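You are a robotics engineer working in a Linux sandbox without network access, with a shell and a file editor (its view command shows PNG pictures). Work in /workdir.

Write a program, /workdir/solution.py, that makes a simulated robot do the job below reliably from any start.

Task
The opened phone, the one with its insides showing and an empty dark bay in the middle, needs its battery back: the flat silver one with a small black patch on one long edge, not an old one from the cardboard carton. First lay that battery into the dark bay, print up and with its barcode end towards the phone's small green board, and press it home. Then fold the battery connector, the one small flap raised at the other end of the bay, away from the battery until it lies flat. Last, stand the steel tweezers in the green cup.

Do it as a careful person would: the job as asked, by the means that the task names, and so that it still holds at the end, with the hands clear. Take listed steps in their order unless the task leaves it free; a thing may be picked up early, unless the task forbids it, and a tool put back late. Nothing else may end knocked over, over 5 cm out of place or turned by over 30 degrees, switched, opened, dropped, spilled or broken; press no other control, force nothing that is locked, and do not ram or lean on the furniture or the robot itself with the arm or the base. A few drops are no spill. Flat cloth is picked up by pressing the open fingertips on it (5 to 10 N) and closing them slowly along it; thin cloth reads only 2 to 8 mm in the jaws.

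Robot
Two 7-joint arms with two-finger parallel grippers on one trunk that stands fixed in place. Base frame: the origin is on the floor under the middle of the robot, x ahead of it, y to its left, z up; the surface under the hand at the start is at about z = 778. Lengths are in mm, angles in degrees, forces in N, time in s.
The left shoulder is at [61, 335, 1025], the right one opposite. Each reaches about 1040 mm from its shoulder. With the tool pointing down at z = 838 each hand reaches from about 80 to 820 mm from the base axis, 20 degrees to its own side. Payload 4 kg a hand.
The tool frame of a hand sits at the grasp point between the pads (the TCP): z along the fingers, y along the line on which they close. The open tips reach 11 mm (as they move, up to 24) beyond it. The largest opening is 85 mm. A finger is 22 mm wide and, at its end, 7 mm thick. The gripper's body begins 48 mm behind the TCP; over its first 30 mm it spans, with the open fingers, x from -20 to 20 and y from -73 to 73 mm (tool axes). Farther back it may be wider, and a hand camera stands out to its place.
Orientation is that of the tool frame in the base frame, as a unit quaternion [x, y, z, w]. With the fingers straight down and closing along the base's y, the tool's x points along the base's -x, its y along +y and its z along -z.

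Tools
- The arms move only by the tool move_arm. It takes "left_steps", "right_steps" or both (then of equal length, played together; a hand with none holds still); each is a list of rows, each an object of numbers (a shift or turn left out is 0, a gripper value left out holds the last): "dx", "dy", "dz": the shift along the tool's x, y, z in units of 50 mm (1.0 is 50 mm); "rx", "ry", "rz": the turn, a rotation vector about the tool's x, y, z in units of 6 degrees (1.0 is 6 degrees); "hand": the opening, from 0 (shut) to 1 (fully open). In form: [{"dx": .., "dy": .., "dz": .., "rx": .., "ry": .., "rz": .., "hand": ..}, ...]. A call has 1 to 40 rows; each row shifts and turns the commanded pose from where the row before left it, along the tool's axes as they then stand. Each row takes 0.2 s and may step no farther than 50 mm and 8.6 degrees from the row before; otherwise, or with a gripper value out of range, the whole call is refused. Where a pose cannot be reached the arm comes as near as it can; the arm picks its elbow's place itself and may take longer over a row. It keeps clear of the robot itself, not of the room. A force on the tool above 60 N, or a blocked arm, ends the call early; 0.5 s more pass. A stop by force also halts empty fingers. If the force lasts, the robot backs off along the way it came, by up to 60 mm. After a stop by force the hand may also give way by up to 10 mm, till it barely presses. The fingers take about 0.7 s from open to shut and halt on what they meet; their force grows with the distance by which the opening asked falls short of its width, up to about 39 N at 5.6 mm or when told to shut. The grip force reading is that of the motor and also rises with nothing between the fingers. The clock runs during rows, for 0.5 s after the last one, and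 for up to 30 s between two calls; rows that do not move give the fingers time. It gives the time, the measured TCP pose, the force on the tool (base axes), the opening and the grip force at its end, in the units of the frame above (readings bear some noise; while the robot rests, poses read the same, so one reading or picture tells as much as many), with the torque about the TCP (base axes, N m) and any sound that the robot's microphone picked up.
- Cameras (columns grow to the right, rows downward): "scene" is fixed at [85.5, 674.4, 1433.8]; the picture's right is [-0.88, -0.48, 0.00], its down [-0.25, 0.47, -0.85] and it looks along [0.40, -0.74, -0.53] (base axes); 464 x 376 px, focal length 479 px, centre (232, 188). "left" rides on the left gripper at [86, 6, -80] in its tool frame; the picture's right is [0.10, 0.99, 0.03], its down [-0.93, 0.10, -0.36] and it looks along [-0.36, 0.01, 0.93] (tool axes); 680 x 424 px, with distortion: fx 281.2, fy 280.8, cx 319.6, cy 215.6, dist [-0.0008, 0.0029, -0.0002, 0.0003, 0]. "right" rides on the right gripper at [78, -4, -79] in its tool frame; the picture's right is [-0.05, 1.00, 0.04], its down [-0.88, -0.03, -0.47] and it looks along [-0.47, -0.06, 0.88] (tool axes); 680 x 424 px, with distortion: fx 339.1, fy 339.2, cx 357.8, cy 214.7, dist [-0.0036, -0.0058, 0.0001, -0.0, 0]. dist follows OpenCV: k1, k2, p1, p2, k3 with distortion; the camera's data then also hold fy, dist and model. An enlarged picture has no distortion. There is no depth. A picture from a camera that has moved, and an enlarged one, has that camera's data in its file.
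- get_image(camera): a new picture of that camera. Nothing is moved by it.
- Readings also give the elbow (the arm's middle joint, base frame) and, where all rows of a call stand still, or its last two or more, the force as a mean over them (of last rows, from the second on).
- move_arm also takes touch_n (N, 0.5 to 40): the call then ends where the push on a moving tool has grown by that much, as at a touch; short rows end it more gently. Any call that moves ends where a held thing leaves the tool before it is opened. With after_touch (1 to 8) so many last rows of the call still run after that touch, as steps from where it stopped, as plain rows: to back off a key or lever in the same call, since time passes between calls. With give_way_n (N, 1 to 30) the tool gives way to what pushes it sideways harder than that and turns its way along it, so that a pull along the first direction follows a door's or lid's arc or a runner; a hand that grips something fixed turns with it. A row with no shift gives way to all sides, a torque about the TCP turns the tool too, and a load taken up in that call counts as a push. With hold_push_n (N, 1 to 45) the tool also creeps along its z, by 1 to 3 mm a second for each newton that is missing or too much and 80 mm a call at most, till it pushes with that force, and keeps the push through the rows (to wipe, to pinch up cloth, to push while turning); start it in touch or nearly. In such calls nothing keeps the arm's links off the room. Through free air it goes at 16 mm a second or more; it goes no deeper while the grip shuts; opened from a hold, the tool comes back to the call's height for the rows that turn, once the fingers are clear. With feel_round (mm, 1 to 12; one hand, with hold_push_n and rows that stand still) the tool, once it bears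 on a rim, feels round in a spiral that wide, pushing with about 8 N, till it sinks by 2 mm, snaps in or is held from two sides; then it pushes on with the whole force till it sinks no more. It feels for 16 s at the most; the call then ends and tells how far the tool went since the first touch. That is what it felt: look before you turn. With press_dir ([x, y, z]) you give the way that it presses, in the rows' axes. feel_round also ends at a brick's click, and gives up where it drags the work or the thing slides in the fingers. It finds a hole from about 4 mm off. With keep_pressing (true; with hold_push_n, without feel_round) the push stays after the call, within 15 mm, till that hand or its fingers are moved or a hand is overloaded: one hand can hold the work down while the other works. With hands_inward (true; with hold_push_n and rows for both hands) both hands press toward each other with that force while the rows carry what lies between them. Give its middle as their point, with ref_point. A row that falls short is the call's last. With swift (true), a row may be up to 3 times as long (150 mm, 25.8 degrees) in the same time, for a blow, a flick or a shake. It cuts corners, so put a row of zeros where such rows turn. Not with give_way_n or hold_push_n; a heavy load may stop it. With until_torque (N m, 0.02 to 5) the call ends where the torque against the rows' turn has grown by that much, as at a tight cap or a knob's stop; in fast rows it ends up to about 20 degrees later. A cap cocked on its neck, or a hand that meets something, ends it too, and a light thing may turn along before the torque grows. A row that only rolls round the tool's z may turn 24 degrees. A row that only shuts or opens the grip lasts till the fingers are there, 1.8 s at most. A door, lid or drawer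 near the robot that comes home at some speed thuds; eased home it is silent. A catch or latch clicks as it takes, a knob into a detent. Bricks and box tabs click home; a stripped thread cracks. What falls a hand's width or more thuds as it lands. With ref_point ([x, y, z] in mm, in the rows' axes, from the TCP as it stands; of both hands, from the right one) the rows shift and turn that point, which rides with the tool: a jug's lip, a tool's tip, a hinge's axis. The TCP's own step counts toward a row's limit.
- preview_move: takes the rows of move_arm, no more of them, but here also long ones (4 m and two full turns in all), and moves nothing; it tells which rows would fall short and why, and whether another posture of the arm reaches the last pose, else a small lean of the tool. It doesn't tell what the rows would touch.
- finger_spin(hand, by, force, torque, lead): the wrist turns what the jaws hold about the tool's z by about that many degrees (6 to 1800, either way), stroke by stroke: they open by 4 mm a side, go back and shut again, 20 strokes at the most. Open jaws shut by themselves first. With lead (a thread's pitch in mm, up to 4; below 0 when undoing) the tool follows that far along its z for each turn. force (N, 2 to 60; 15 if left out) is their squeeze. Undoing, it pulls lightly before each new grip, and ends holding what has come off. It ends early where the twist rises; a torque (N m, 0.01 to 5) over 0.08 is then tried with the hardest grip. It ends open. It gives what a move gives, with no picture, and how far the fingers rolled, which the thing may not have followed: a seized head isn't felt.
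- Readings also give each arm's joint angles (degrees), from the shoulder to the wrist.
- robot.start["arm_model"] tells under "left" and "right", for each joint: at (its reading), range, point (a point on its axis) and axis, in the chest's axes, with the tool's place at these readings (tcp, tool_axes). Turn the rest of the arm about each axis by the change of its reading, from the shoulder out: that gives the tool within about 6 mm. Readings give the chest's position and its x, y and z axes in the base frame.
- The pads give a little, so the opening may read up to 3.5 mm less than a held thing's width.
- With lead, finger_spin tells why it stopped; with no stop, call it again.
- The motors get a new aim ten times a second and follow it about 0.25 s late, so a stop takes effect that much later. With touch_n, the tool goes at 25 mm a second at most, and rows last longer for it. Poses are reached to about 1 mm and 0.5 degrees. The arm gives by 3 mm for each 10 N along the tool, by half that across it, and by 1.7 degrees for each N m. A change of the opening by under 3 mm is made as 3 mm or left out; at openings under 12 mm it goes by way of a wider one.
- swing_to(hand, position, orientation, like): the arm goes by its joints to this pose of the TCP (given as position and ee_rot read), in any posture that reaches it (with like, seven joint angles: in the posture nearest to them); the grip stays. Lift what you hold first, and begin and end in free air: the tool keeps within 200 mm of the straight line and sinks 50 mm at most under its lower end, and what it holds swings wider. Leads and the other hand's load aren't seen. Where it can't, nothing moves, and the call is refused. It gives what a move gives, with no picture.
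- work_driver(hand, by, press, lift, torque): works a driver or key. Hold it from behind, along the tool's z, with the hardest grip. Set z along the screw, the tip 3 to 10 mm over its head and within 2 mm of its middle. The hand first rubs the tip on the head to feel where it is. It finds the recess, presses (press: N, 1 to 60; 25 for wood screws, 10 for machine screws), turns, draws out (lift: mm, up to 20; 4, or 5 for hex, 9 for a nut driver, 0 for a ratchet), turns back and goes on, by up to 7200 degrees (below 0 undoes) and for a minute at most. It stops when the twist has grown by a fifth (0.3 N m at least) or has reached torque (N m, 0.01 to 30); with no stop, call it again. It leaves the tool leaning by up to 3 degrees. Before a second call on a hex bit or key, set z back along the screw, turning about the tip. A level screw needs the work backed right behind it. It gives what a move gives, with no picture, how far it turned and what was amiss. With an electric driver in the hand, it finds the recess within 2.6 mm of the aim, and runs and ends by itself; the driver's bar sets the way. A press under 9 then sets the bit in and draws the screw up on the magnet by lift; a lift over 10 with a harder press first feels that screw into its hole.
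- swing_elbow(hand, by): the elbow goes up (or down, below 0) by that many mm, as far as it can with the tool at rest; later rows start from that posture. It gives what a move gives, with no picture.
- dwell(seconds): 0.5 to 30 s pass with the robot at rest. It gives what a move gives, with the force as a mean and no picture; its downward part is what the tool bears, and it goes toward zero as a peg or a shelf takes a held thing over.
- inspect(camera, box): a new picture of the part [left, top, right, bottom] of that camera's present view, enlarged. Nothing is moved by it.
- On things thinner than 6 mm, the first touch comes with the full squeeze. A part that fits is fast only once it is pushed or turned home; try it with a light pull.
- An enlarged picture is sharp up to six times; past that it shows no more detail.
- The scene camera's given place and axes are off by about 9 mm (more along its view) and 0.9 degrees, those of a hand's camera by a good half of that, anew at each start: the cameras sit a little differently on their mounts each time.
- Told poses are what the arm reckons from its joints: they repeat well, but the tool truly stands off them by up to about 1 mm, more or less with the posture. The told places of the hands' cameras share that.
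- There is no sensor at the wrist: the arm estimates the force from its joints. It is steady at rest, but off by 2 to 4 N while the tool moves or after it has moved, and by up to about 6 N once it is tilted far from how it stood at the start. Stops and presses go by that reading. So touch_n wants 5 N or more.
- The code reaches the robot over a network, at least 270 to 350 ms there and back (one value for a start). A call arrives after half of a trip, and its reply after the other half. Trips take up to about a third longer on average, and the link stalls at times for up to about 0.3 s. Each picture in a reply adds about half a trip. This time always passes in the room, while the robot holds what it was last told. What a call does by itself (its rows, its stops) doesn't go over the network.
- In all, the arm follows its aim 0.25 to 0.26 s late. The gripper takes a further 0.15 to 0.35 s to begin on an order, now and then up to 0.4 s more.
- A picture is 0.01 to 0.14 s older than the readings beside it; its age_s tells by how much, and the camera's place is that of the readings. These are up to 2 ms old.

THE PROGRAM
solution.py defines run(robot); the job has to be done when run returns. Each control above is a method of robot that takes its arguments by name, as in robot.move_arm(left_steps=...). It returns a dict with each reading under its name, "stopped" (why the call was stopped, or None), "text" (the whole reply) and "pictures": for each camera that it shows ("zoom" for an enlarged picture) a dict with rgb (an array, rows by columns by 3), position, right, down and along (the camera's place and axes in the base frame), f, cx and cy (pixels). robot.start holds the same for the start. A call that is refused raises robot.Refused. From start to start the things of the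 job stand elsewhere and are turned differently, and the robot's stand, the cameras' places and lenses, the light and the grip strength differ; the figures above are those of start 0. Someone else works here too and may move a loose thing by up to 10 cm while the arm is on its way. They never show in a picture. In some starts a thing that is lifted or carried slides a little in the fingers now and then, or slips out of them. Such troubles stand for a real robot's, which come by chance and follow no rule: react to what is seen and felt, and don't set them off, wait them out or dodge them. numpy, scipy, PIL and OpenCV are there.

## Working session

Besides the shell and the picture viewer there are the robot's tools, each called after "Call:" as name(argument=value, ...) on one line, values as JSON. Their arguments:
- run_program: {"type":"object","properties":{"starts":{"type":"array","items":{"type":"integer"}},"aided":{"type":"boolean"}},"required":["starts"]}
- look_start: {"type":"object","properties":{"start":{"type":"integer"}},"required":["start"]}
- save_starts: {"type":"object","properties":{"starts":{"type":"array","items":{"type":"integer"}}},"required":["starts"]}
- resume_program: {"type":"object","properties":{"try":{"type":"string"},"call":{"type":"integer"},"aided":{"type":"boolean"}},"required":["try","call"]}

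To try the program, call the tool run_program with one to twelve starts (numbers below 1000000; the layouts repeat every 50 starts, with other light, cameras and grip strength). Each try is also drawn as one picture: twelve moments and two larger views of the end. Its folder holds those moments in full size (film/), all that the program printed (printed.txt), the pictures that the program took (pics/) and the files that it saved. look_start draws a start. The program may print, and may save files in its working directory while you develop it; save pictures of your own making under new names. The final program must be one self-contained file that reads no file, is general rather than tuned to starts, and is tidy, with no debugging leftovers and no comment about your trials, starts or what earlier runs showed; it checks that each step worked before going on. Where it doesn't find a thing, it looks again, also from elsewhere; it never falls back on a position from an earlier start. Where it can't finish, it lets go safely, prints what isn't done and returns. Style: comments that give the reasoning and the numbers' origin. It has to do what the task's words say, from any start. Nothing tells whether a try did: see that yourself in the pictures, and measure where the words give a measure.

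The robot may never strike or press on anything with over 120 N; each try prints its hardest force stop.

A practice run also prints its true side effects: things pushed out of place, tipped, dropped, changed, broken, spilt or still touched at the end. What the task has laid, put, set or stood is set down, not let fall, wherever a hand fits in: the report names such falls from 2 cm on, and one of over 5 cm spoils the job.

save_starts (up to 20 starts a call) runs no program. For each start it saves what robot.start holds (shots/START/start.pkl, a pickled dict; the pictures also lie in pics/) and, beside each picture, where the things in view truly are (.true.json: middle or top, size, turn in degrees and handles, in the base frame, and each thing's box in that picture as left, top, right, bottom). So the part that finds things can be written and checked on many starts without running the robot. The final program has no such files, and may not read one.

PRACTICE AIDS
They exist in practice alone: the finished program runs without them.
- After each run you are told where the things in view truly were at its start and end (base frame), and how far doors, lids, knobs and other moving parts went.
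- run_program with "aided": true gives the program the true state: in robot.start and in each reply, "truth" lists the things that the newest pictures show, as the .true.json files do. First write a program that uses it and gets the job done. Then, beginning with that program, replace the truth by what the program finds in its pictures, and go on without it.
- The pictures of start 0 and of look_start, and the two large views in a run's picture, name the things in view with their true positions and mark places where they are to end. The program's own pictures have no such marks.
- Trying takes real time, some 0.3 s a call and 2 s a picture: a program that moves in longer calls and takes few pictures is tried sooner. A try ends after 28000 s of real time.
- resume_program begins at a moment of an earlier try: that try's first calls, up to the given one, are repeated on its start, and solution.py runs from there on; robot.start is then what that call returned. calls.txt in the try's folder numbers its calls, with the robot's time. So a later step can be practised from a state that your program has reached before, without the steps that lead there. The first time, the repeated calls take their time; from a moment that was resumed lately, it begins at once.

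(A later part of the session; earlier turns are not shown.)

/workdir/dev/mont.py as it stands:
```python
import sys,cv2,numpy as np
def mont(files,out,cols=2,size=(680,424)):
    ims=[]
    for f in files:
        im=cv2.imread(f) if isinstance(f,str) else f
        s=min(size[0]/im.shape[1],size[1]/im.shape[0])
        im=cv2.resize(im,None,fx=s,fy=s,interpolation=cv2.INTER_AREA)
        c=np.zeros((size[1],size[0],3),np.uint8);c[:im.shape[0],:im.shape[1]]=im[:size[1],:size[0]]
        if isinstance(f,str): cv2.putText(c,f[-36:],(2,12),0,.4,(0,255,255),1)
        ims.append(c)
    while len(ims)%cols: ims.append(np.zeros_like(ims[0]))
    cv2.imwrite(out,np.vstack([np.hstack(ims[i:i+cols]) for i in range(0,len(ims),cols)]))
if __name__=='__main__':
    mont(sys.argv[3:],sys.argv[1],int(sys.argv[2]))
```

Call:
run_program(starts=[0,4,8], aided=true)

```text
start 0: the program ran to its end; ended at 122 s after 81 calls; force stops 0; side effects: none; picture: runs/005_start0/film.png
truly, at the start (base frame, mm): opened phone middle [419.0, 134.0, 784.0], turned -87.0 degrees; battery connector middle [440.0, 156.0, 792.0], turned to 96.0 degrees (shut 0.0, open 100.0); steel tweezers middle [470.0, -31.0, 786.0], turned 18.0 degrees; green cup middle [833.0, -25.0, 813.0], turned -143.0 degrees; soldering iron middle [380.0, -213.0, 852.0], turned -168.0 degrees; taped camera module middle [383.0, 334.0, 898.0], turned 5.0 degrees; cleaning toothbrush middle [460.0, -119.0, 790.0], turned 4.0 degrees; flat black brush middle [484.0, -154.0, 792.0], turned 26.0 degrees; grey precision screwdriver middle [439.0, -77.0, 790.0], turned -165.0 degrees; pink precision screwdriver middle [466.0, -93.0, 788.0], turned -175.0 degrees; grey screwdriver swivel cap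 middle [491.0, -63.0, 790.0], turned to 0.0 degrees (shut 0.0, open 360.0); scrap circuit board middle [442.0, -166.0, 782.0], turned -85.0 degrees; blue sticker middle [335.0, 333.0, 868.0], turned 5.0 degrees; pink screwdriver swivel cap middle [523.0, -88.0, 789.0], turned to 0.1 degrees (shut 0.0, open 360.0); old battery middle [474.0, -247.0, 807.0], turned 5.0 degrees; metal spudger middle [487.0, -83.0, 782.0], turned -166.0 degrees
truly, at the end (base frame, mm): opened phone middle [419.0, 134.0, 784.0], turned -87.0 degrees; steel tweezers middle [470.0, -31.0, 786.0], turned 18.0 degrees; green cup middle [833.0, -25.0, 813.0], turned -143.0 degrees; phone battery middle [419.0, 7.0, 783.0], turned -87.0 degrees; steel tweezers leg middle [472.0, -37.0, 786.0], turned to -0.0 degrees (shut 0.0, open 5.0); grey precision screwdriver middle [439.0, -77.0, 790.0], turned -165.0 degrees; tiny screw middle [507.0, 33.0, 784.0], turned -66.0 degrees; tiny screw middle [504.0, 42.0, 784.0], turned -95.0 degrees; tiny screw middle [508.0, 38.0, 784.0], turned -12.0 degrees; tiny screw middle [508.0, 45.0, 784.0], turned 67.0 degrees; tiny screw middle [502.0, 59.0, 784.0], turned -127.0 degrees; grey screwdriver swivel cap middle [491.0, -63.0, 790.0], turned to 0.0 degrees (shut 0.0, open 360.0); tiny screw middle [513.0, 40.0, 784.0], turned 106.0 degrees; tiny screw middle [507.0, 54.0, 784.0], turned -56.0 degrees; tiny screw middle [494.0, 74.0, 783.0], turned -3.0 degrees; tiny screw middle [511.0, 49.0, 784.0], turned 5.0 degrees
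truly, parts that move: battery connector turns from 0 (shut) to 100 (open) degrees: 96 at the start, 96 to 96 on the way, 96 at the end; grey screwdriver swivel cap turns from 0 (shut) to 360 (open) degrees: 0 at the start, 0 to 0 on the way, 0 at the end; pink screwdriver swivel cap turns from 0 (shut) to 360 (open) degrees: 0.1 at the start, 0.1 to 0.1 on the way, 0.1 at the end; steel tweezers leg turns from 0 (shut) to 5 (open) degrees: -0 at the start, -0 to -0 on the way, -0 at the end; phone power key slides from 0 (shut) to 1 (open) mm: -0 at the start, -0 to -0 on the way, -0 at the end; sim tray catch slides from 0 (shut) to 1 (open) mm: -0 at the start, -0 to -0 on the way, -0 at the end; display connector turns from 0 (shut) to 100 (open) degrees: -0 at the start, -0 to -0 on the way, -0 at the end; phone volume key slides from 0 (shut) to 1 (open) mm: -0 at the start, -0 to -0 on the way, -0 at the end

start 4: the program ran to its end; ended at 123 s after 81 calls; force stops 0; side effects: none; picture: runs/005_start4/film.png
truly, at the start (base frame, mm): opened phone middle [420.0, 60.0, 779.0], turned -93.0 degrees; battery connector middle [444.0, 79.0, 787.0], turned to 88.1 degrees (shut 0.0, open 100.0); steel tweezers middle [443.0, -110.0, 781.0], turned 8.0 degrees; green cup middle [862.0, -46.0, 808.0], turned 19.0 degrees; taped camera module middle [409.0, 263.0, 893.0], turned -1.0 degrees; soldering iron middle [341.0, -281.0, 847.0], turned -175.0 degrees; blue sticker middle [361.0, 267.0, 862.0], turned -1.0 degrees; lens sticker strip middle [457.0, 265.0, 857.0], turned -1.0 degrees; green display box middle [513.0, 329.0, 887.0], turned -91.0 degrees; carded battery middle [508.0, 403.0, 938.0], turned -141.0 degrees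; flat black brush middle [451.0, -235.0, 787.0], turned 20.0 degrees; cleaning toothbrush middle [431.0, -197.0, 785.0], turned -3.0 degrees; pink precision screwdriver middle [440.0, -172.0, 783.0], turned 178.0 degrees; grey precision screwdriver middle [415.0, -152.0, 784.0], turned -172.0 degrees; old battery middle [430.0, -326.0, 802.0], turned -1.0 degrees; soldering iron stand middle [376.0, -277.0, 814.0], turned -93.0 degrees
truly, at the end (base frame, mm): opened phone middle [420.0, 60.0, 779.0], turned -93.0 degrees; steel tweezers middle [443.0, -110.0, 781.0], turned 8.0 degrees; green cup middle [862.0, -46.0, 808.0], turned 19.0 degrees; phone battery middle [405.0, -67.0, 778.0], turned 87.0 degrees; steel tweezers leg middle [444.0, -116.0, 781.0], turned to -0.0 degrees (shut 0.0, open 5.0); grey precision screwdriver middle [415.0, -152.0, 784.0], turned -172.0 degrees; tiny screw middle [495.0, -51.0, 779.0], turned -72.0 degrees; tiny screw middle [494.0, -42.0, 779.0], turned -102.0 degrees; tiny screw middle [497.0, -47.0, 779.0], turned -19.0 degrees; grey screwdriver swivel cap middle [468.0, -145.0, 785.0], turned to 0.0 degrees (shut 0.0, open 360.0); tiny screw middle [498.0, -40.0, 779.0], turned 60.0 degrees; tiny screw middle [493.0, -25.0, 779.0], turned -134.0 degrees; tiny screw middle [502.0, -46.0, 779.0], turned 99.0 degrees; tiny screw middle [498.0, -30.0, 779.0], turned -63.0 degrees; tiny screw middle [488.0, -9.0, 778.0], turned -10.0 degrees; tiny screw middle [502.0, -36.0, 779.0], turned -2.0 degrees
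truly, parts that move: battery connector turns from 0 (shut) to 100 (open) degrees: 88.1 at the start, 88.1 to 88.1 on the way, 88.1 at the end; steel tweezers leg turns from 0 (shut) to 5 (open) degrees: -0 at the start, -0 to -0 on the way, -0 at the end; grey screwdriver swivel cap turns from 0 (shut) to 360 (open) degrees: 0 at the start, 0 to 0 on the way, 0 at the end; pink screwdriver swivel cap turns from 0 (shut) to 360 (open) degrees: 0.1 at the start, 0.1 to 0.1 on the way, 0.1 at the end; sim tray catch slides from 0 (shut) to 1 (open) mm: -0 at the start, -0 to -0 on the way, -0 at the end; display connector turns from 0 (shut) to 100 (open) degrees: -0 at the start, -0 to -0 on the way, -0 at the end; phone power key slides from 0 (shut) to 1 (open) mm: -0 at the start, -0 to -0 on the way, -0 at the end; phone volume key slides from 0 (shut) to 1 (open) mm: -0 at the start, -0 to -0 on the way, -0 at the end

start 8: the program ran to its end; ended at 125 s after 81 calls; force stops 0; side effects: none; picture: runs/005_start8/film.png
truly, at the start (base frame, mm): opened phone middle [426.0, 99.0, 791.0], turned -85.0 degrees; battery connector middle [446.0, 121.0, 800.0], turned to 92.2 degrees (shut 0.0, open 100.0); steel tweezers middle [485.0, -67.0, 793.0], turned 25.0 degrees; green cup middle [954.0, -63.0, 821.0], turned 167.0 degrees; taped camera module middle [386.0, 298.0, 905.0], turned 7.0 degrees; lens sticker strip middle [433.0, 307.0, 869.0], turned 7.0 degrees; blue sticker middle [338.0, 296.0, 875.0], turned 7.0 degrees; green display box middle [479.0, 378.0, 899.0], turned -83.0 degrees; carded battery middle [463.0, 429.0, 950.0], turned -37.0 degrees; green display box middle [479.0, 379.0, 859.0], turned -83.0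 degrees; main board middle [422.0, 148.0, 793.0], turned -83.0 degrees; pry card middle [394.0, 201.0, 789.0], turned -3.0 degrees; phone volume key middle [385.0, 141.0, 793.0], slid to -0.0 (shut 0.0, open 1.0); display connector middle [416.0, 124.0, 794.0], turned to -0.0 degrees (shut 0.0, open 100.0); phone power key middle [387.0, 114.0, 793.0], slid to -0.0 (shut 0.0, open 1.0); screen protector pack middle [503.0, 272.0, 799.0], turned -82.0 degrees
truly, at the end (base frame, mm): opened phone middle [426.0, 99.0, 791.0], turned -85.0 degrees; steel tweezers middle [485.0, -67.0, 793.0], turned 25.0 degrees; green cup middle [954.0, -63.0, 821.0], turned 167.0 degrees; phone battery middle [429.0, -28.0, 791.0], turned -87.0 degrees; steel tweezers leg middle [487.0, -73.0, 793.0], turned to -0.0 degrees (shut 0.0, open 5.0); grey precision screwdriver middle [451.0, -112.0, 797.0], turned -164.0 degrees; tiny screw middle [516.0, 0.0, 791.0], turned -64.0 degrees; tiny screw middle [514.0, 9.0, 791.0], turned -94.0 degrees; tiny screw middle [517.0, 5.0, 791.0], turned -11.0 degrees; tiny screw middle [517.0, 11.0, 791.0], turned 68.0 degrees; tiny screw middle [510.0, 26.0, 791.0], turned -126.0 degrees; grey screwdriver swivel cap middle [502.0, -97.0, 798.0], turned to 0.0 degrees (shut 0.0, open 360.0); tiny screw middle [522.0, 6.0, 791.0], turned 107.0 degrees; tiny screw middle [516.0, 21.0, 791.0], turned -55.0 degrees; tiny screw middle [503.0, 40.0, 791.0], turned -2.0 degrees; tiny screw middle [520.0, 16.0, 791.0], turned 7.0 degrees
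truly, parts that move: battery connector turns from 0 (shut) to 100 (open) degrees: 92.2 at the start, 92.2 to 92.2 on the way, 92.2 at the end; phone volume key slides from 0 (shut) to 1 (open) mm: -0 at the start, -0 to -0 on the way, -0 at the end; display connector turns from 0 (shut) to 100 (open) degrees: -0 at the start, -0 to -0 on the way, -0 at the end; phone power key slides from 0 (shut) to 1 (open) mm: -0 at the start, -0 to -0 on the way, -0 at the end; steel tweezers leg turns from 0 (shut) to 5 (open) degrees: -0 at the start, -0 to -0 on the way, -0 at the end; grey screwdriver swivel cap turns from 0 (shut) to 360 (open) degrees: 0 at the start, 0 to 0 on the way, 0 at the end; sim tray catch slides from 0 (shut) to 1 (open) mm: -0 at the start, -0 to -0 on the way, -0 at the end
```

```bash
cd /workdir; sed 's/  */ /g; s/\[ /[/g; s/ \]/]/g' runs/005_start0/log.txt | sed 's/^go \[[^]]*\]//' | cut -c1-220
```

```text
 t 2.6 at [419.8 14.2 883.9] err [-0.25 0.17 -0.1] [-0.11 0.11 0.] F [1.0, 1.1, 0.4] gap 85.1 0.0 
[27.7, 37.6, -26.0, 89.0, 18.4, 57.8, 121.0]
 t 5.4 at [419.7 113.7 954.] err [-0.35 -0.33 0.] [-0.11 0.11 0.] F [0.1, -0.4, 1.1] gap 85.1 0.0 
[38.1, 42.5, -26.5, 65.1, 18.0, 76.3, 117.3]
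 t 7.4 at [420.6 114.3 874.3] err [0.55 0.27 0.3] [0. 0.11 -0.11] F [0.7, 0.3, 0.4] gap 85.1 0.0 
[38.7, 46.7, -23.9, 72.3, 18.9, 64.9, 116.1]
 t 11.3 at [420.3 113.9 874.5] err [0.25 -0.13 0.5] [0. -0.16 -0.] F [-0.1, 0.8, 1.2] gap 85.1 0.1 
[49.4, 44.1, -2.8, 73.2, 2.3, 62.8, 37.6]
 t 15.2 at [419.9 114.5 874.8] err [-0.15 0.47 0.8] [-0.23 -0. -0.11] F [0.6, 0.3, 0.7] gap 85.1 0.0 
[61.2, 44.8, 19.7, 73.5, -15.1, 64.4, -40.3]
 t 19.3 at [420. 114.3 874.7] err [-0.05 0.27 0.7] [0.24 -0.08 0.16] F [1.7, 0.2, 0.3] gap 85.1 0.1 
[72.2, 48.7, 42.6, 74.6, -33.1, 69.0, -117.8]
 t 23.3 at [420.4 114.1 875.] err [0.35 0.07 1.] [-0. 0.11 -0.11] F [0.5, 0.4, 0.4] gap 85.1 0.1 
[61.9, 44.8, 21.3, 73.7, -16.6, 64.4, -39.2]
 t 27.2 at [420. 114.5 834.1] err [-0.05 0.47 0.1] [0. 0. -0.16] F [1.0, 0.1, 1.9] gap 85.1 0.0 
[49.3, 47.0, -3.0, 75.6, 2.6, 57.5, 37.1]
 t 29.4 at [419.9 8.8 874.4] err [-0.15 -0.23 0.4] [0.16 0. -0.16] F [1.9, 0.9, -0.5] gap 85.1 0.2 
[41.5, 35.0, -2.6, 91.3, 1.8, 53.7, 45.1]
 t 31.4 at [419.7 9.2 874.2] err [-0.35 0.17 0.2] [0. 0. -0.16] F [1.5, 0.6, -0.4] gap 85.1 0.1 
 t 32.5 at [419.7 9.2 874.2] err [-0.35 0.17 0.2] [0. 0. -0.16] F [1.4, 0.5, -0.4] gap 85.1 0.1 
 t 33.5 at [419.7 9.2 874.2] err [-0.65 0.17 0.2] [0. 0. -0.16] F [1.5, 0.6, -0.4] gap 85.1 0.0 
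 t 34.6 at [420.5 9.8 874.4] err [-0.15 0.77 0.4] [0. 0. -0.16] F [0.6, 1.3, 0.3] gap 85.1 0.1 
 t 35.6 at [421. 8.8 874.2] err [0.05 -0.23 0.2] [0. 0. -0.16] F [0.0, 1.1, 0.7] gap 85.1 0.1 
 t 36.6 at [421. 8.9 874.3] err [-0.25 -0.13 0.3] [0. 0. -0.16] F [0.0, 1.0, 0.7] gap 85.1 0.0 
 t 37.7 at [421. 8.9 874.3] err [-0.55 -0.13 0.3] [0. 0. -0.16] F [-0.1, 1.0, 0.7] gap 85.1 0.1 
 t 38.7 at [421. 8.9 874.3] err [-0.25 -0.13 0.3] [0. 0. -0.16] F [0.0, 1.0, 0.7] gap 85.1 0.1 
 t 39.7 at [421. 8.9 874.3] err [0.05 -0.13 0.3] [0. 0. -0.16] F [0.0, 1.0, 0.7] gap 85.1 0.0 
 t 40.7 at [421. 8.9 874.3] err [0.35 -0.13 0.3] [0. 0. -0.16] F [-0.1, 1.1, 0.7] gap 85.1 0.0 
 t 41.8 at [419.4 9.3 874.2] err [-0.65 0.27 0.2] [0. 0. -0.16] F [-0.3, 0.4, 0.7] gap 85.1 0.0 
 t 42.8 at [419.6 9.2 874.2] err [-0.45 -0.33 0.2] [0. 0. -0.16] F [-0.3, 0.3, 0.6] gap 85.1 0.1 
 t 43.8 at [420.2 10.7 874.3] err [0.15 0.67 0.3] [0. 0. -0.16] F [1.0, 0.1, 1.0] gap 85.1 0.0 
 t 45.1 at [420.3 10.6 874.3] err [0.25 0.07 0.3] [0. 0. -0.16] F [1.1, 0.1, 1.0] gap 85.1 0.0 
 t 46.1 at [420.2 10.6 874.3] err [0.15 0.57 0.3] [0. 0. -0.16] F [1.0, 0.1, 1.0] gap 85.1 0.1 
 t 47.1 at [419.8 9.3 874.3] err [-0.25 0.27 0.3] [0. 0. -0.16] F [0.3, 0.1, 0.6] gap 85.1 0.1 
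 t 48.1 at [419.7 9.4 873.3] err [-0.35 0.37 0.3] [0. 0. -0.16] F [-0.7, 0.3, 0.4] gap 85.1 0.0 
 t 49.2 at [419.7 9.3 872.2] err [-0.35 0.27 0.2] [0. 0. -0.16] F [-0.5, 0.4, 0.5] gap 85.1 0.0 
 t 50.2 at [419.7 9.5 874.6] err [-0.35 0.47 0.6] [0. 0. -0.16] F [0.3, 0.9, -0.7] gap 85.1 0.0 
dwell t 53.1 at [419.7 9.5 874.3] err [-0.35 0.47 0.3] [0. 0. -0.16] F [0.2, 0.9, -0.7] gap 85.1 0.1 
bat {'name': 'phone battery', 'centre': [419.0, 7.0, 783.0], 'size': [79.0, 62.0, 4.0], 'yaw': -87.0, 'tilt': 0, 'foot_top_z': [781.0, 785.0]}
 t 55.3 at [418.8 7.3 815.3] err [-0.2 0.3 0.3] [-0.16 -0. 0.08] F [0.0, 0.6, 2.6] gap 85.1 0.0 
 t 59.9 at [419.2 7.1 793.1] err [0.2 0.1 8.1] [-0.16 -0. -0.] F [-0.7, 0.1, 3.1] gap 85.1 0.6 stopped in row 19 (right hand): the force on the tool changed by as much as was asked; the commanded pose now lies on the row
dwell t 61.7 at [419.3 7.3 793.1] err [0.3 0.3 8.1] [-0.16 -0. -0.] F [-0.4, 0.2, 2.7] gap 85.1 0.1 
 t 63.2 at [419.4 7.3 793.1] err [0.1 0. 0.] [-0.16 -0. -0.] F [-0.4, 0.3, 2.7] gap 85.1 0.2 
 t 64.6 at [419.4 7.3 792.9] err [0.1 0. 1.8] [-0.08 -0.08 -0.] F [-0.9, -0.3, 5.7] gap 85.5 0.1 
 t 66.0 at [419.5 7.3 792.8] err [0.2 0. 3.7] [-0.08 -0.08 -0.] F [-2.0, -1.4, 9.8] gap 85.5 1.0 
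 t 67.5 at [419.4 7.3 793.1] err [0.1 0. 0.] [-0.16 -0. -0.] F [-0.3, 0.2, 2.7] gap 85.1 0.1 
 t 68.9 at [419.5 7.1 795.2] err [0.2 -0.2 0.1] [-0.16 -0. 0.08] F [0.6, 0.6, -0.2] gap 85.1 0.1 
 t 70.3 at [419.2 7.1 797.3] err [-0.1 -0.2 0.2] [-0.16 -0. 0.08] F [0.3, 0.8, -1.0] gap 85.1 0.1 
 t 71.8 at [419.1 7. 811.9] err [-0.2 -0.3 -0.2] [-0.16 -0. 0.08] F [1.0, 0.9, -0.3] gap 85.1 0.0 
 t 73.8 at [418.6 6.7 814.9] err [-0.4 -0.3 -0.1] [-0.16 -0. 0.08] F [0.1, 0.3, 0.3] gap 71.9 0.0 
 t 77.6 at [419.5 7. 797.8] err [0.5 0. 12.8] [-0.16 -0. -0.] F [0.8, -0.5, 3.3] gap 72.3 0.2 stopped in row 15 (right hand): the force on the tool changed by as much as was asked; the commanded pose now lies on the row'
dwell t 79.5 at [419.5 7. 797.8] err [0.5 0. 12.8] [-0.16 -0. 0.08] F [0.8, -0.4, 3.1] gap 72.3 0.2 
 t 80.9 at [419.5 7. 797.8] err [0. 0. 0.] [-0.16 -0. 0.08] F [0.9, -0.4, 3.0] gap 72.3 0.2 
 t 82.3 at [419.4 7. 797.6] err [-0.1 0. 1.8] [-0.08 -0.08 -0.] F [1.5, 0.0, 5.6] gap 72.3 0.6 
 t 83.8 at [419.7 7. 797.4] err [0.2 0. 3.6] [0. 0. -0.] F [-0.1, -1.5, 9.5] gap 72.9 2.4 
 t 85.3 at [419. 6.7 797.7] err [-0.5 -0.3 -0.1] [-0.08 -0.08 0.08] F [1.5, 1.0, 2.1] gap 72.3 0.8 
 t 86.7 at [418.8 6.8 799.8] err [-0.7 -0.2 0.] [-0.16 -0. 0.08] F [0.0, 0.3, 0.6] gap 72.3 0.0 
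 t 88.2 at [418.8 6.6 801.8] err [-0.7 -0.4 0.] [-0.16 -0. 0.08] F [0.2, 0.1, -0.2] gap 72.3 0.1 
 t 89.6 at [418.7 7.6 816.7] err [-0.8 0.6 -0.1] [-0.16 -0. 0.08] F [1.0, 0.2, 0.7] gap 72.3 0.1 
 t 91.6 at [418.1 7.3 815.2] err [-0.9 0.3 0.2] [-0.16 -0. -0.] F [1.6, 0.3, 0.7] gap 39.9 0.1 
 t 93.8 at [418. 7.2 808.9] err [-1. 0.2 23.9] [-0.16 -0. 0.08] F [-0.4, -0.7, 3.3] gap 39.9 0.0 stopped in row 7 (right hand): the force on the tool changed by as much as was asked; the commanded pose now lies on the ro
dwell t 95.6 at [418. 7.3 808.9] err [-1. 0.3 23.9] [-0.16 -0. 0.08] F [-0.5, -0.8, 3.1] gap 39.9 0.0 
 t 97.0 at [418. 7.3 808.9] err [0. 0. 0.] [-0.16 -0. 0.08] F [-0.5, -0.7, 3.1] gap 39.9 0.1 
 t 98.5 at [418.2 7.3 808.7] err [0.2 0. 1.8] [-0.07 -0.25 -0.] F [-0.9, -1.4, 6.0] gap 40.3 0.2 
 t 99.9 at [419. 7.4 808.5] err [1. 0.1 3.6] [0. -0.16 -0.] F [-0.5, -1.3, 8.9] gap 40.3 0.0 
 t 101.3 at [418. 6.9 808.7] err [0. -0.4 -0.2] [-0.16 -0. 0.08] F [1.1, 0.3, 1.8] gap 40.3 0.3 
 t 102.8 at [418.1 7.1 810.8] err [0.1 -0.2 -0.1] [-0.16 -0. 0.08] F [0.0, 0.1, 0.4] gap 40.3 0.0 
 t 104.2 at [418.1 7. 813.] err [0.1 -0.3 0.1] [-0.16 -0. 0.08] F [1.1, -0.9, 0.1] gap 40.3 0.1 
 t 105.6 at [418.6 7.1 827.9] err [0.6 -0.2 0.] [-0.16 -0. 0.08] F [0.3, 0.4, -0.2] gap 40.3 0.1 
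 t 107.7 at [419.7 6.6 814.9] err [0.7 -0.4 -0.1] [-0.16 -0. 0.08] F [0.7, 0.1, 2.2] gap 0.0 28.9 
 t 109.8 at [419.3 6.4 810.] err [0.3 -0.6 25.] [-0.16 -0. 0.08] F [0.6, 0.8, 2.6] gap 0.0 28.9 stopped in row 6 (right hand): the force on the tool changed by as much as was asked; the commanded pose now lies on the row
dwell t 111.7 at [419.4 6.3 810.] err [0.4 -0.7 25.] [-0.16 -0. 0.08] F [0.6, 0.7, 2.6] gap 0.0 29.0 
 t 113.1 at [419.4 6.3 810.] err [0. 0. 0.] [-0.16 -0. 0.08] F [0.6, 0.7, 2.6] gap 0.0 29.2 
 t 114.5 at [419.4 6.4 809.9] err [0. 0.1 1.9] [-0.16 -0. 0.08] F [0.0, 0.0, 6.9] gap 0.0 29.2 
 t 116.0 at [419.4 6.4 809.9] err [0. 0.1 3.9] [0. 0. 0.08] F [-1.0, -1.2, 10.9] gap 0.0 29.5 
 t 117.4 at [419.5 6.4 810.] err [0.1 0.1 0.] [-0.16 -0. 0.08] F [0.7, 0.8, 3.5] gap 0.0 28.9 
 t 118.8 at [419.4 6.7 812.2] err [0. 0.4 0.2] [-0.16 -0. 0.08] F [1.0, 0.2, -0.1] gap 0.0 29.1 
 t 120.2 at [419.3 6.5 813.7] err [-0.1 0.2 -0.3] [-0.16 -0. 0.08] F [1.2, 0.5, -0.4] gap 0.0 29.5 
 t 121.7 at [419.6 6.3 828.7] err [0.2 0. -0.3] [-0.16 -0. 0.08] F [-0.2, 0.6, 0.0] gap 0.0 29.1 
```

```bash
cd /workdir
cat > dev/vis.py <<'E'
import numpy as np,cv2,pickle
from scipy.spatial.transform import Rotation as Rot
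from scipy.optimize import least_squares
np.set_printoptions(precision=2,suppress=True,linewidth=160)
class Cam:
    def __init__(s,pic,corr=np.zeros(6)):
        s.rgb=pic['rgb'];A=np.array([pic['right'],pic['down'],pic['along']]).T
        U,_,V=np.linalg.svd(A);A=U@V
        s.A=A@Rot.from_rotvec(corr[3:],degrees=True).as_matrix();s.p=np.array(pic['position'])+A@corr[:3]
        s.f=pic['f'];s.fy=pic.get('fy',s.f);s.cx=pic['cx'];s.cy=pic['cy']
    def proj(s,P):
        d=(np.asarray(P,float)-s.p)@s.A
        return np.stack([s.cx+s.f*d[...,0]/d[...,2],s.cy+s.fy*d[...,1]/d[...,2]],-1)
    def back(s,uv,z):
        uv=np.asarray(uv,float)
        d=np.stack([(uv[...,0]-s.cx)/s.f,(uv[...,1]-s.cy)/s.fy,np.ones(uv.shape[:-1])],-1)@s.A.T
        return s.p+d*((z-s.p[2])/d[...,2])[...,None]
    def ortho(s,c,yaw,half,res):
        u=np.arange(-half[0],half[0]+1e-6,res);v=np.arange(-half[1],half[1]+1e-6,res)
        U,V=np.meshgrid(u,v);a=np.radians(yaw)
        Pw=np.stack([c[0]+U*np.cos(a)-V*np.sin(a),c[1]+U*np.sin(a)+V*np.cos(a),np.full_like(U,c[2])],-1)
        uv=s.proj(Pw).astype(np.float32)
        return cv2.remap(s.rgb,uv[...,0],uv[...,1],cv2.INTER_CUBIC),Pw
E
cat > /tmp/a.py <<'E'
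import sys;sys.path.insert(0,'dev')
from vis import *;from mont import mont
ims=[]
for s in (0,4,8):
    L=pickle.load(open(f'runs/005_start{s}/log.pkl','rb'))
    for i in (2,4,5,8,10):
        ims.append(L[i]['pictures']['zoom']['rgb'][...,::-1])
mont([ims[j*5+i] for i in range(5) for j in range(3)],'v/a.png',3,(510,318))
E
python3 /tmp/a.py; grep -o "stopped in row.*" runs/005_start0/log.txt | head -1
```

```text
stopped in row 19 (right hand): the force on the tool changed by as much as was asked; the commanded pose now lies on the row's line, as far along as the tool got stopped in row 19 (right hand): the force on the tool changed by as much as was asked; the commanded pose now lies on the row's line, as far along as the tool got
```

View /workdir/v/a.png

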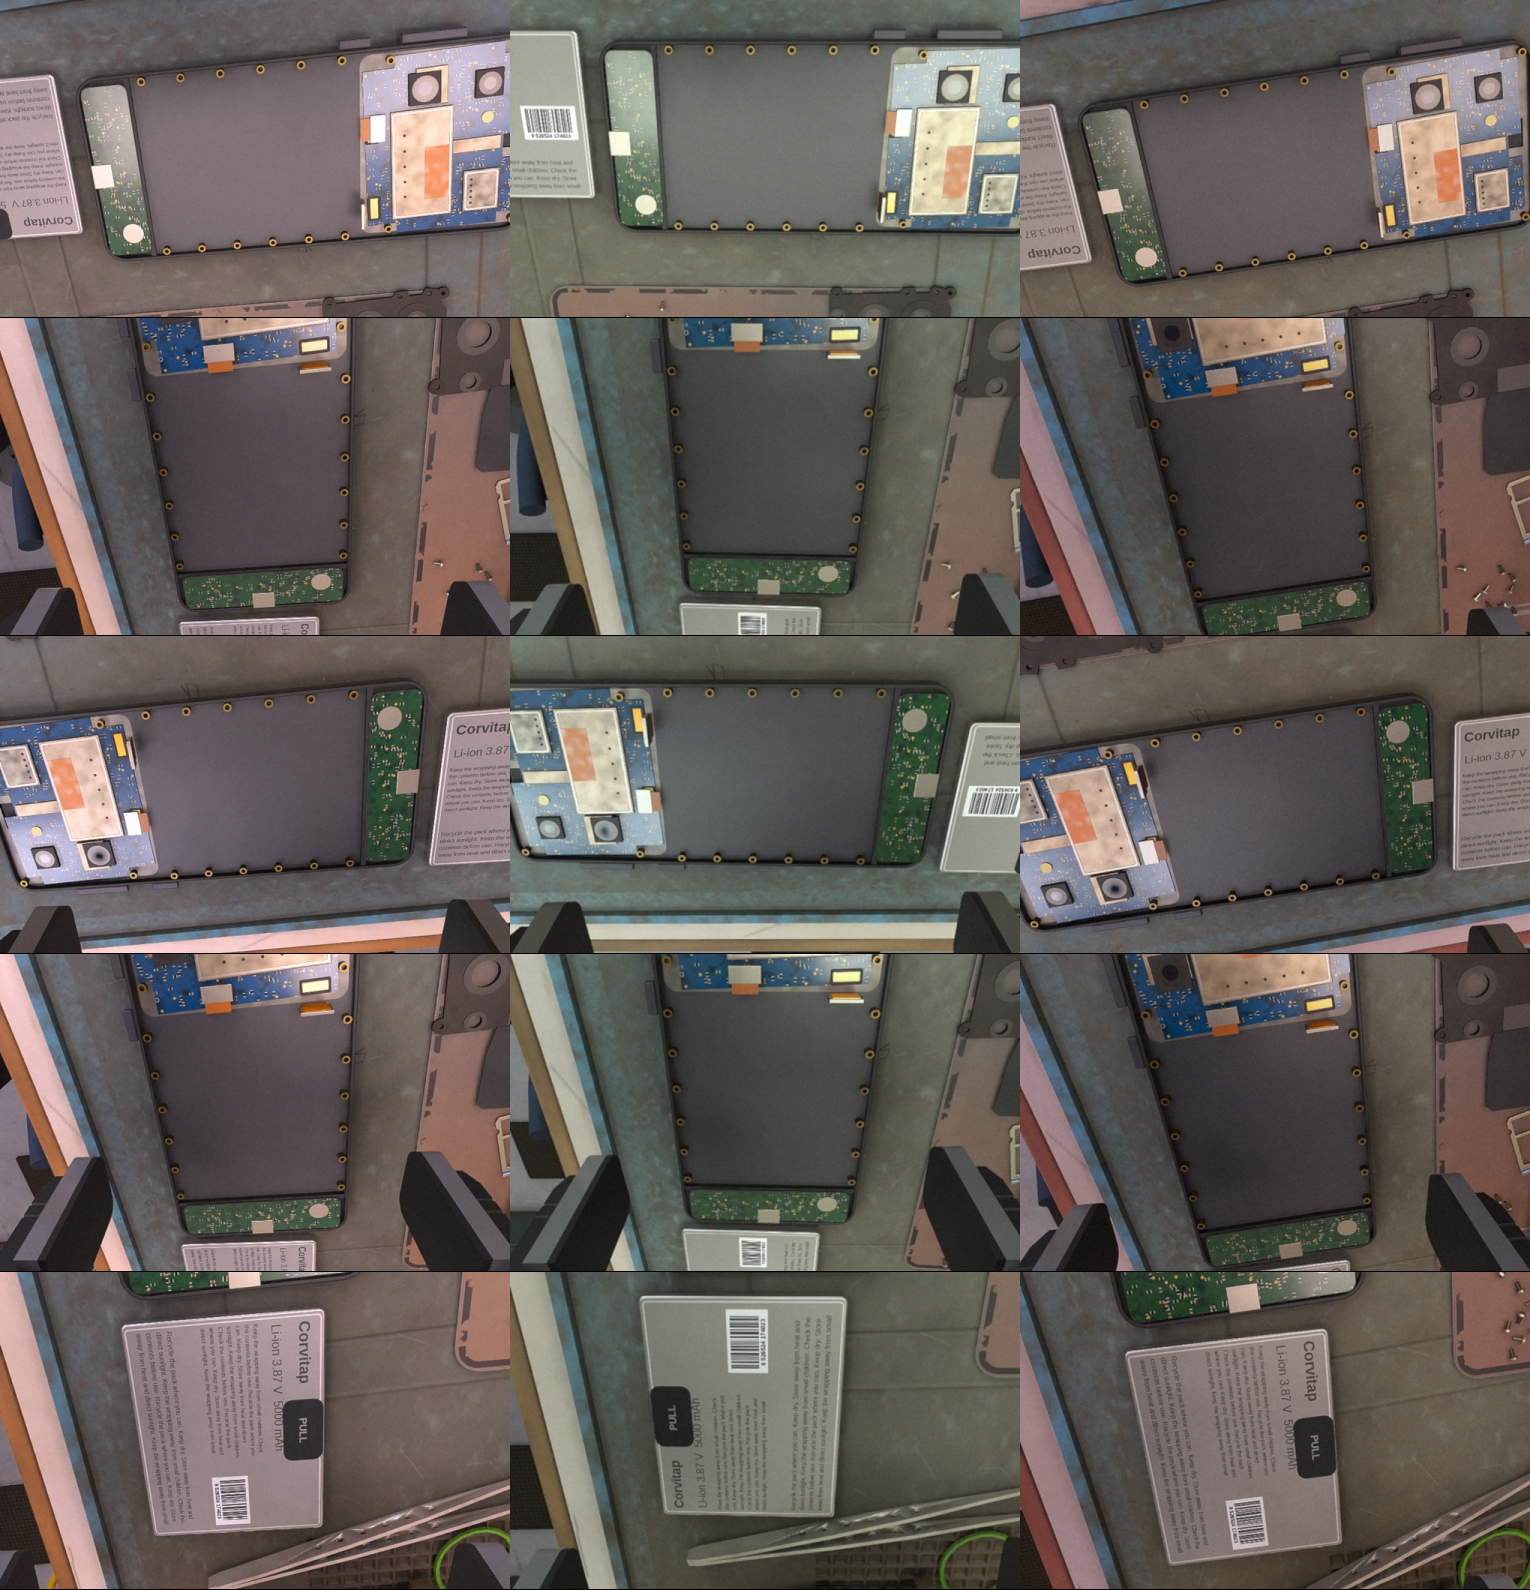

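```bash
cd /workdir; cat > /tmp/a.py <<'E'
import sys;sys.path.insert(0,'dev')
from vis import *;from mont import mont
from scipy import ndimage as ni
res=.15
def rings(cam,c,yaw):
    im,Pw=cam.ortho(c,yaw,(50,95),res)
    im=im.astype(np.float32);y=im[...,0]*.5+im[...,1]*.5-im[...,2]*.7
    g=np.arange(-14,15)*res;r=np.hypot(*np.meshgrid(g,g))
    t=ni.gaussian_filter(((r>.8)&(r<1.5)).astype(np.float32),1.2)
    m=cv2.matchTemplate(np.pad(y,14,mode='edge'),t,cv2.TM_CCOEFF_NORMED)
    pk=np.argwhere((m==ni.maximum_filter(m,21))&(m>.62));out=[]
    for i,j in pk:
        if min(i,j)<1 or i>m.shape[0]-2 or j>m.shape[1]-2: continue
        di=.5*(m[i-1,j]-m[i+1,j])/(m[i-1,j]-2*m[i,j]+m[i+1,j]);dj=.5*(m[i,j-1]-m[i,j+1])/(m[i,j-1]-2*m[i,j]+m[i,j+1])
        out.append([*(Pw[i,j]+di*(Pw[i+1,j]-Pw[i,j])+dj*(Pw[i,j+1]-Pw[i,j])),m[i,j]])
    return np.array(out)
CAL={}
for s in (0,4,8):
    L=pickle.load(open(f'runs/005_start{s}/log.pkl','rb'))
    T={t['name']:t for t in L[0]['truth']};ph=np.array(T['opened phone']['centre'])+[0,0,2];yaw=T['opened phone']['yaw']+90
    Rz=Rot.from_euler('z',yaw,degrees=True).as_matrix()
    idx=[0,2,3,4,5,6,7,8];obs=[]
    ref=rings(Cam(L[3]['pictures']['zoom']),ph,yaw);ref=ref[((ref[:,:3]-ph)@Rz)[:,1]<21];print(ref[:,3]);ref=ref[:,:3]
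    for i in idx:
        cam=Cam(L[i]['pictures']['zoom']);R_=rings(cam,ph,yaw)[:,:3]
        best=max(((np.sum(np.linalg.norm(R_[:,None]-ref[None]-(a-b),axis=2).min(0)<2.),tuple(a-b)) for a in R_ for b in ref if np.linalg.norm(a-b)<20))
        D=np.linalg.norm(R_[:,None]-ref[None]-best[1],axis=2)
        for k in range(len(ref)):
            if D[:,k].min()<3.5: obs.append((i,k,cam.proj(R_[D[:,k].argmin()])))
        print(i,len(R_),best[0],end='; ')
    def f(x):
        cams={i:Cam(L[i]['pictures']['zoom'],x[:6]+x[6+6*n:12+6*n]) for n,i in enumerate(idx)};Pt=x[6+6*len(idx):].reshape(-1,3)
        return np.r_[np.concatenate([cams[i].proj(Pt[k])-uv for i,k,uv in obs])/.15,(x[6:6+6*len(idx)].reshape(-1,6)/[.2,.2,.2,.03,.03,.03]).ravel(),x[:6]/[3,3,3,.4,.4,.4]]
    r=least_squares(f,np.r_[np.zeros(6+6*len(idx)),ref.ravel()],loss='soft_l1')
    x=r.x;print('\ncorr',x[:6],'rms px',np.std(r.fun[:2*len(obs)])*.15);print(x[6:6+6*len(idx)].reshape(-1,6))
    Pt=x[6+6*len(idx):].reshape(-1,3);Q=(Pt-ph)@Rz;o=np.lexsort((Q[:,1],Q[:,0]>0));print(Q[o].T)
    CAL[s]=({i:x[:6]+x[6+6*n:12+6*n] for n,i in enumerate(idx)},x[:6],Pt[o])
pickle.dump(CAL,open('dev/cal.pkl','wb'))
E
python3 /tmp/a.py
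```

```text
[0.98 0.96 0.94 0.95 0.93 0.96 0.94 0.95 0.92 0.96 0.97 0.97]
0 21 12; 2 18 12; 3 14 12; 4 16 12; 5 17 12; 6 16 12; 7 17 12; 8 15 12; 
corr [ 2.19 -0.47 -0.12 -0.24 -0.05 -0.05] rms px 0.03904984503832909
[[ 0.04 -0.03  0.05  0.04 -0.04  0.09]
 [-0.22 -0.15 -0.09  0.01 -0.04  0.06]
 [-0.22  0.04  0.02 -0.   -0.02  0.07]
 [ 0.09  0.1   0.12 -0.01  0.01 -0.  ]
 [-0.01 -0.15  0.04  0.01  0.02 -0.08]
 [ 0.45  0.4  -0.05 -0.03  0.05 -0.14]
 [-0.18  0.07 -0.06 -0.    0.01 -0.09]
 [ 0.23 -0.15 -0.02 -0.    0.01  0.  ]]
[[-31.75 -31.83 -31.91 -31.99 -32.07 -32.14  34.06  33.99  33.9   33.83  33.75  33.67]
 [-56.45 -42.44 -28.43 -14.43  -0.42  13.58 -56.09 -42.08 -28.07 -14.06  -0.06  13.95]
 [  1.42   1.47   1.52   1.58   1.62   1.68   1.54   1.59   1.63   1.69   1.75   1.79]]
[0.97 0.94 0.94 0.95 0.94 0.94 0.94 0.92 0.95 0.95 0.94 0.96]
0 18 12; 2 15 12; 3 19 12; 4 13 12; 5 17 12; 6 17 12; 7 17 12; 8 14 12; 
corr [-0.01  3.79  1.95 -0.75 -0.17 -0.02] rms px 0.03547634086619637
[[-0.01 -0.1   0.33  0.02 -0.03  0.01]
 [-0.51 -0.03 -0.07 -0.01 -0.01 -0.01]
 [ 0.07 -0.02  0.03  0.    0.01 -0.  ]
 [ 0.02 -0.04 -0.09 -0.    0.01  0.  ]
 [-0.22  0.16 -0.08 -0.01 -0.   -0.01]
 [ 0.08 -0.04  0.32 -0.    0.01  0.01]
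 [ 0.07  0.   -0.1  -0.    0.01  0.  ]
 [ 0.15  0.11 -0.05 -0.    0.01  0.  ]]
[[-32.76 -32.72 -32.67 -32.62 -32.57 -32.53  33.09  33.14  33.18  33.23  33.27  33.31]
 [-55.36 -41.35 -27.34 -13.31   0.69  14.7  -55.57 -41.56 -27.55 -13.53   0.48  14.49]
 [  2.42   2.47   2.53   2.59   2.67   2.73   2.39   2.46   2.51   2.58   2.63   2.7 ]]
[0.95 0.95 0.95 0.92 0.96 0.96 0.95 0.93 0.95 0.96 0.95 0.96]
0 19 12; 2 16 12; 3 16 12; 4 16 12; 5 22 12; 6 17 12; 7 16 12; 8 16 12; 
corr [ 0.92 -3.95 -0.82 -0.02  0.67  0.36] rms px 0.03156361762745937
[[ 0.14  0.06 -0.12 -0.   -0.01  0.02]
 [ 0.11 -0.11 -0.11  0.    0.02 -0.01]
 [ 0.02  0.04  0.07  0.    0.01 -0.  ]
 [-0.12 -0.03 -0.12  0.   -0.01  0.  ]
 [-0.1  -0.09 -0.13  0.01 -0.   -0.02]
 [-0.11 -0.09  0.08 -0.   -0.    0.  ]
 [ 0.12 -0.    0.1   0.    0.01  0.01]
 [-0.03  0.32  0.4  -0.01 -0.01  0.  ]]
[[-32.66 -32.6  -32.55 -32.49 -32.45 -32.38  33.09  33.14  33.2   33.25  33.3   33.36]
 [-56.75 -42.76 -28.76 -14.77  -0.78  13.2  -57.   -43.01 -29.02 -15.03  -1.04  12.95]
 [  5.85   5.83   5.81   5.79   5.78   5.77   5.85   5.84   5.8    5.78   5.78   5.76]]
```

```bash
cd /workdir; cat >> dev/vis.py <<'E'
def grid(im,half,res,step=5):
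    im=np.ascontiguousarray(im[...,::-1])
    for v in np.arange(-200,201,step):
        j=int(round((v+half[0])/res));i=int(round((v+half[1])/res))
        if 0<=j<im.shape[1]: im[::6,j]=(0,255,255);cv2.putText(im,str(v),(j+1,10),0,.35,(0,255,255))
        if 0<=i<im.shape[0]: im[i,::6]=(0,255,255);cv2.putText(im,str(v),(0,i-1),0,.35,(0,255,255))
    return im
E
cat > /tmp/a.py <<'E'
import sys;sys.path.insert(0,'dev')
from vis import *
CAL=pickle.load(open('dev/cal.pkl','rb'));s=4
L=pickle.load(open(f'runs/005_start{s}/log.pkl','rb'));cs,c0,Pt=CAL[s]
c=Pt.mean(0);d=Pt[6:].mean(0)-Pt[:6].mean(0);yaw=np.degrees(np.arctan2(d[1],d[0]))
ims=[]
for i in (3,5):
    im,_=Cam(L[i]['pictures']['zoom'],cs[i]).ortho(c,yaw,(38,56),.14);im=(255*(im/255)**.7).astype(np.uint8);ims.append(grid(im,(38,56),.14))
T={t['name']:t for t in L[10]['truth']}['phone battery']
im,_=Cam(L[10]['pictures']['zoom'],c0).ortho([*T['centre'][:2],c[2]-1],T['yaw']+90,(38,56),.14);ims.append(grid(im,(38,56),.14))
cv2.imwrite('v/a.png',np.hstack(ims))
E
python3 /tmp/a.py
```

```text
(no output)
```

View /workdir/v/a.png

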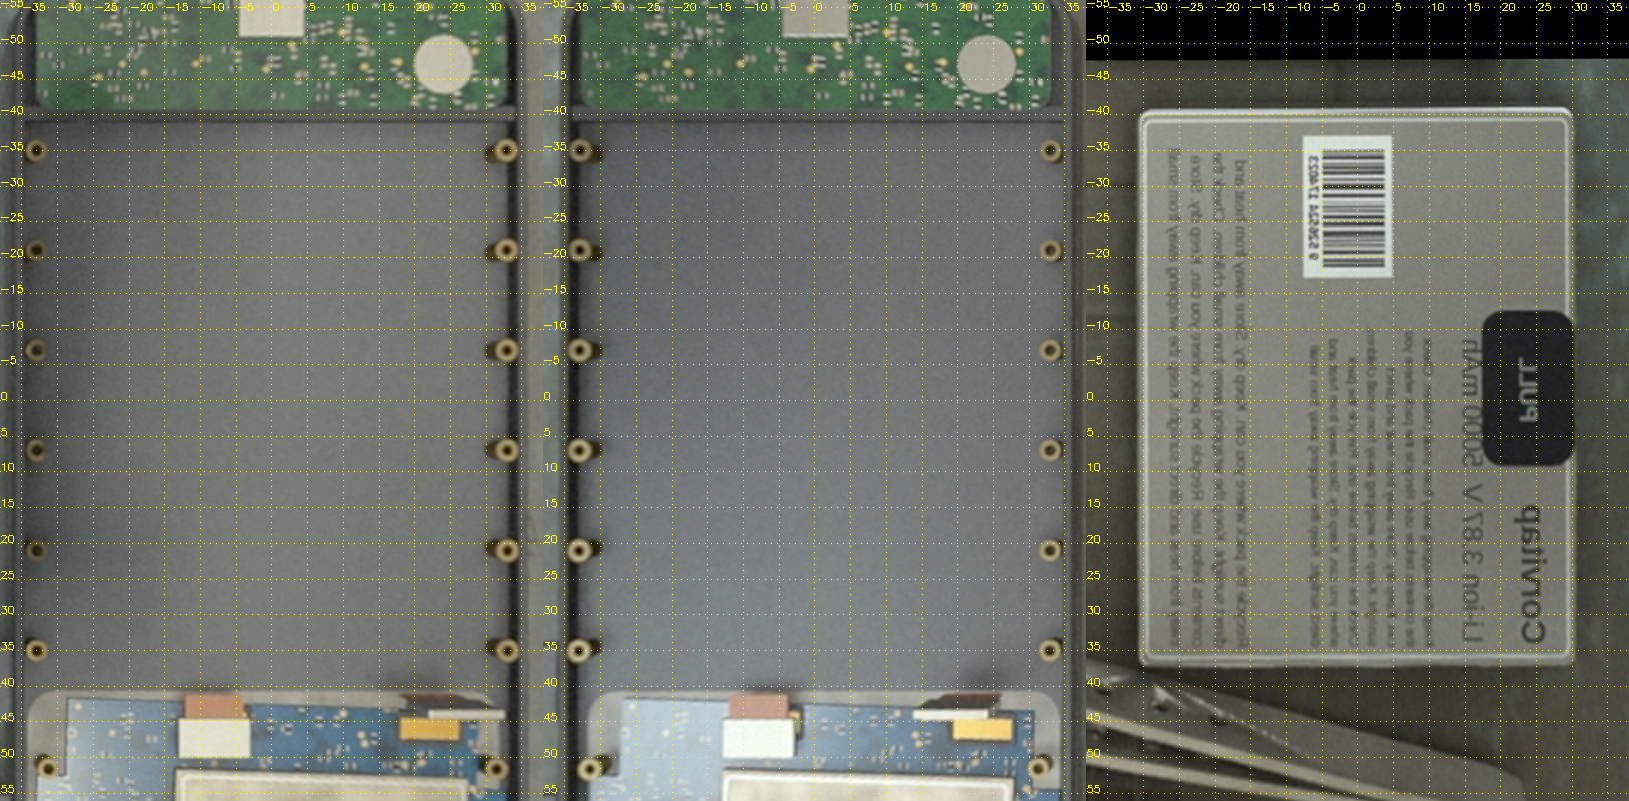

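```bash
cd /workdir; cat > /tmp/a.py <<'E'
import sys;sys.path.insert(0,'dev')
from vis import *
CAL=pickle.load(open('dev/cal.pkl','rb'))
rows=[]
for s in (0,4,8):
  L=pickle.load(open(f'runs/005_start{s}/log.pkl','rb'));cs,c0,Pt=CAL[s]
  c=Pt.mean(0);T={t['name']:t for t in L[10]['truth']}['phone battery'];ims=[]
  for i,cc in ((1,cs[0]),(10,c0)):
    im,_=Cam(L[i]['pictures']['zoom'],cc).ortho([*T['centre'][:2],c[2]-1],T['yaw'],(45,36),.14);ims.append(grid(im,(45,36),.14,10))
  rows.append(np.hstack(ims))
cv2.imwrite('v/a.png',np.vstack(rows[::2]))
ims=[]
import json
for s in range(20):
    d=pickle.load(open(f'shots/{s}/start.pkl','rb'));T={t['name']:t for t in json.load(open(f'shots/{s}/pics/000_right.true.json'))['things']}['opened phone']
    im,_=Cam(d['pictures']['right']).ortho(np.array(T['centre'])+[20,-70,0],90,(165,80),1);ims.append(im[::-1,:,::-1])
cv2.imwrite('v/b.png',np.vstack([np.hstack(ims[i:i+4]) for i in range(0,20,4)]))
E
python3 /tmp/a.py
```

```text
(no output)
```

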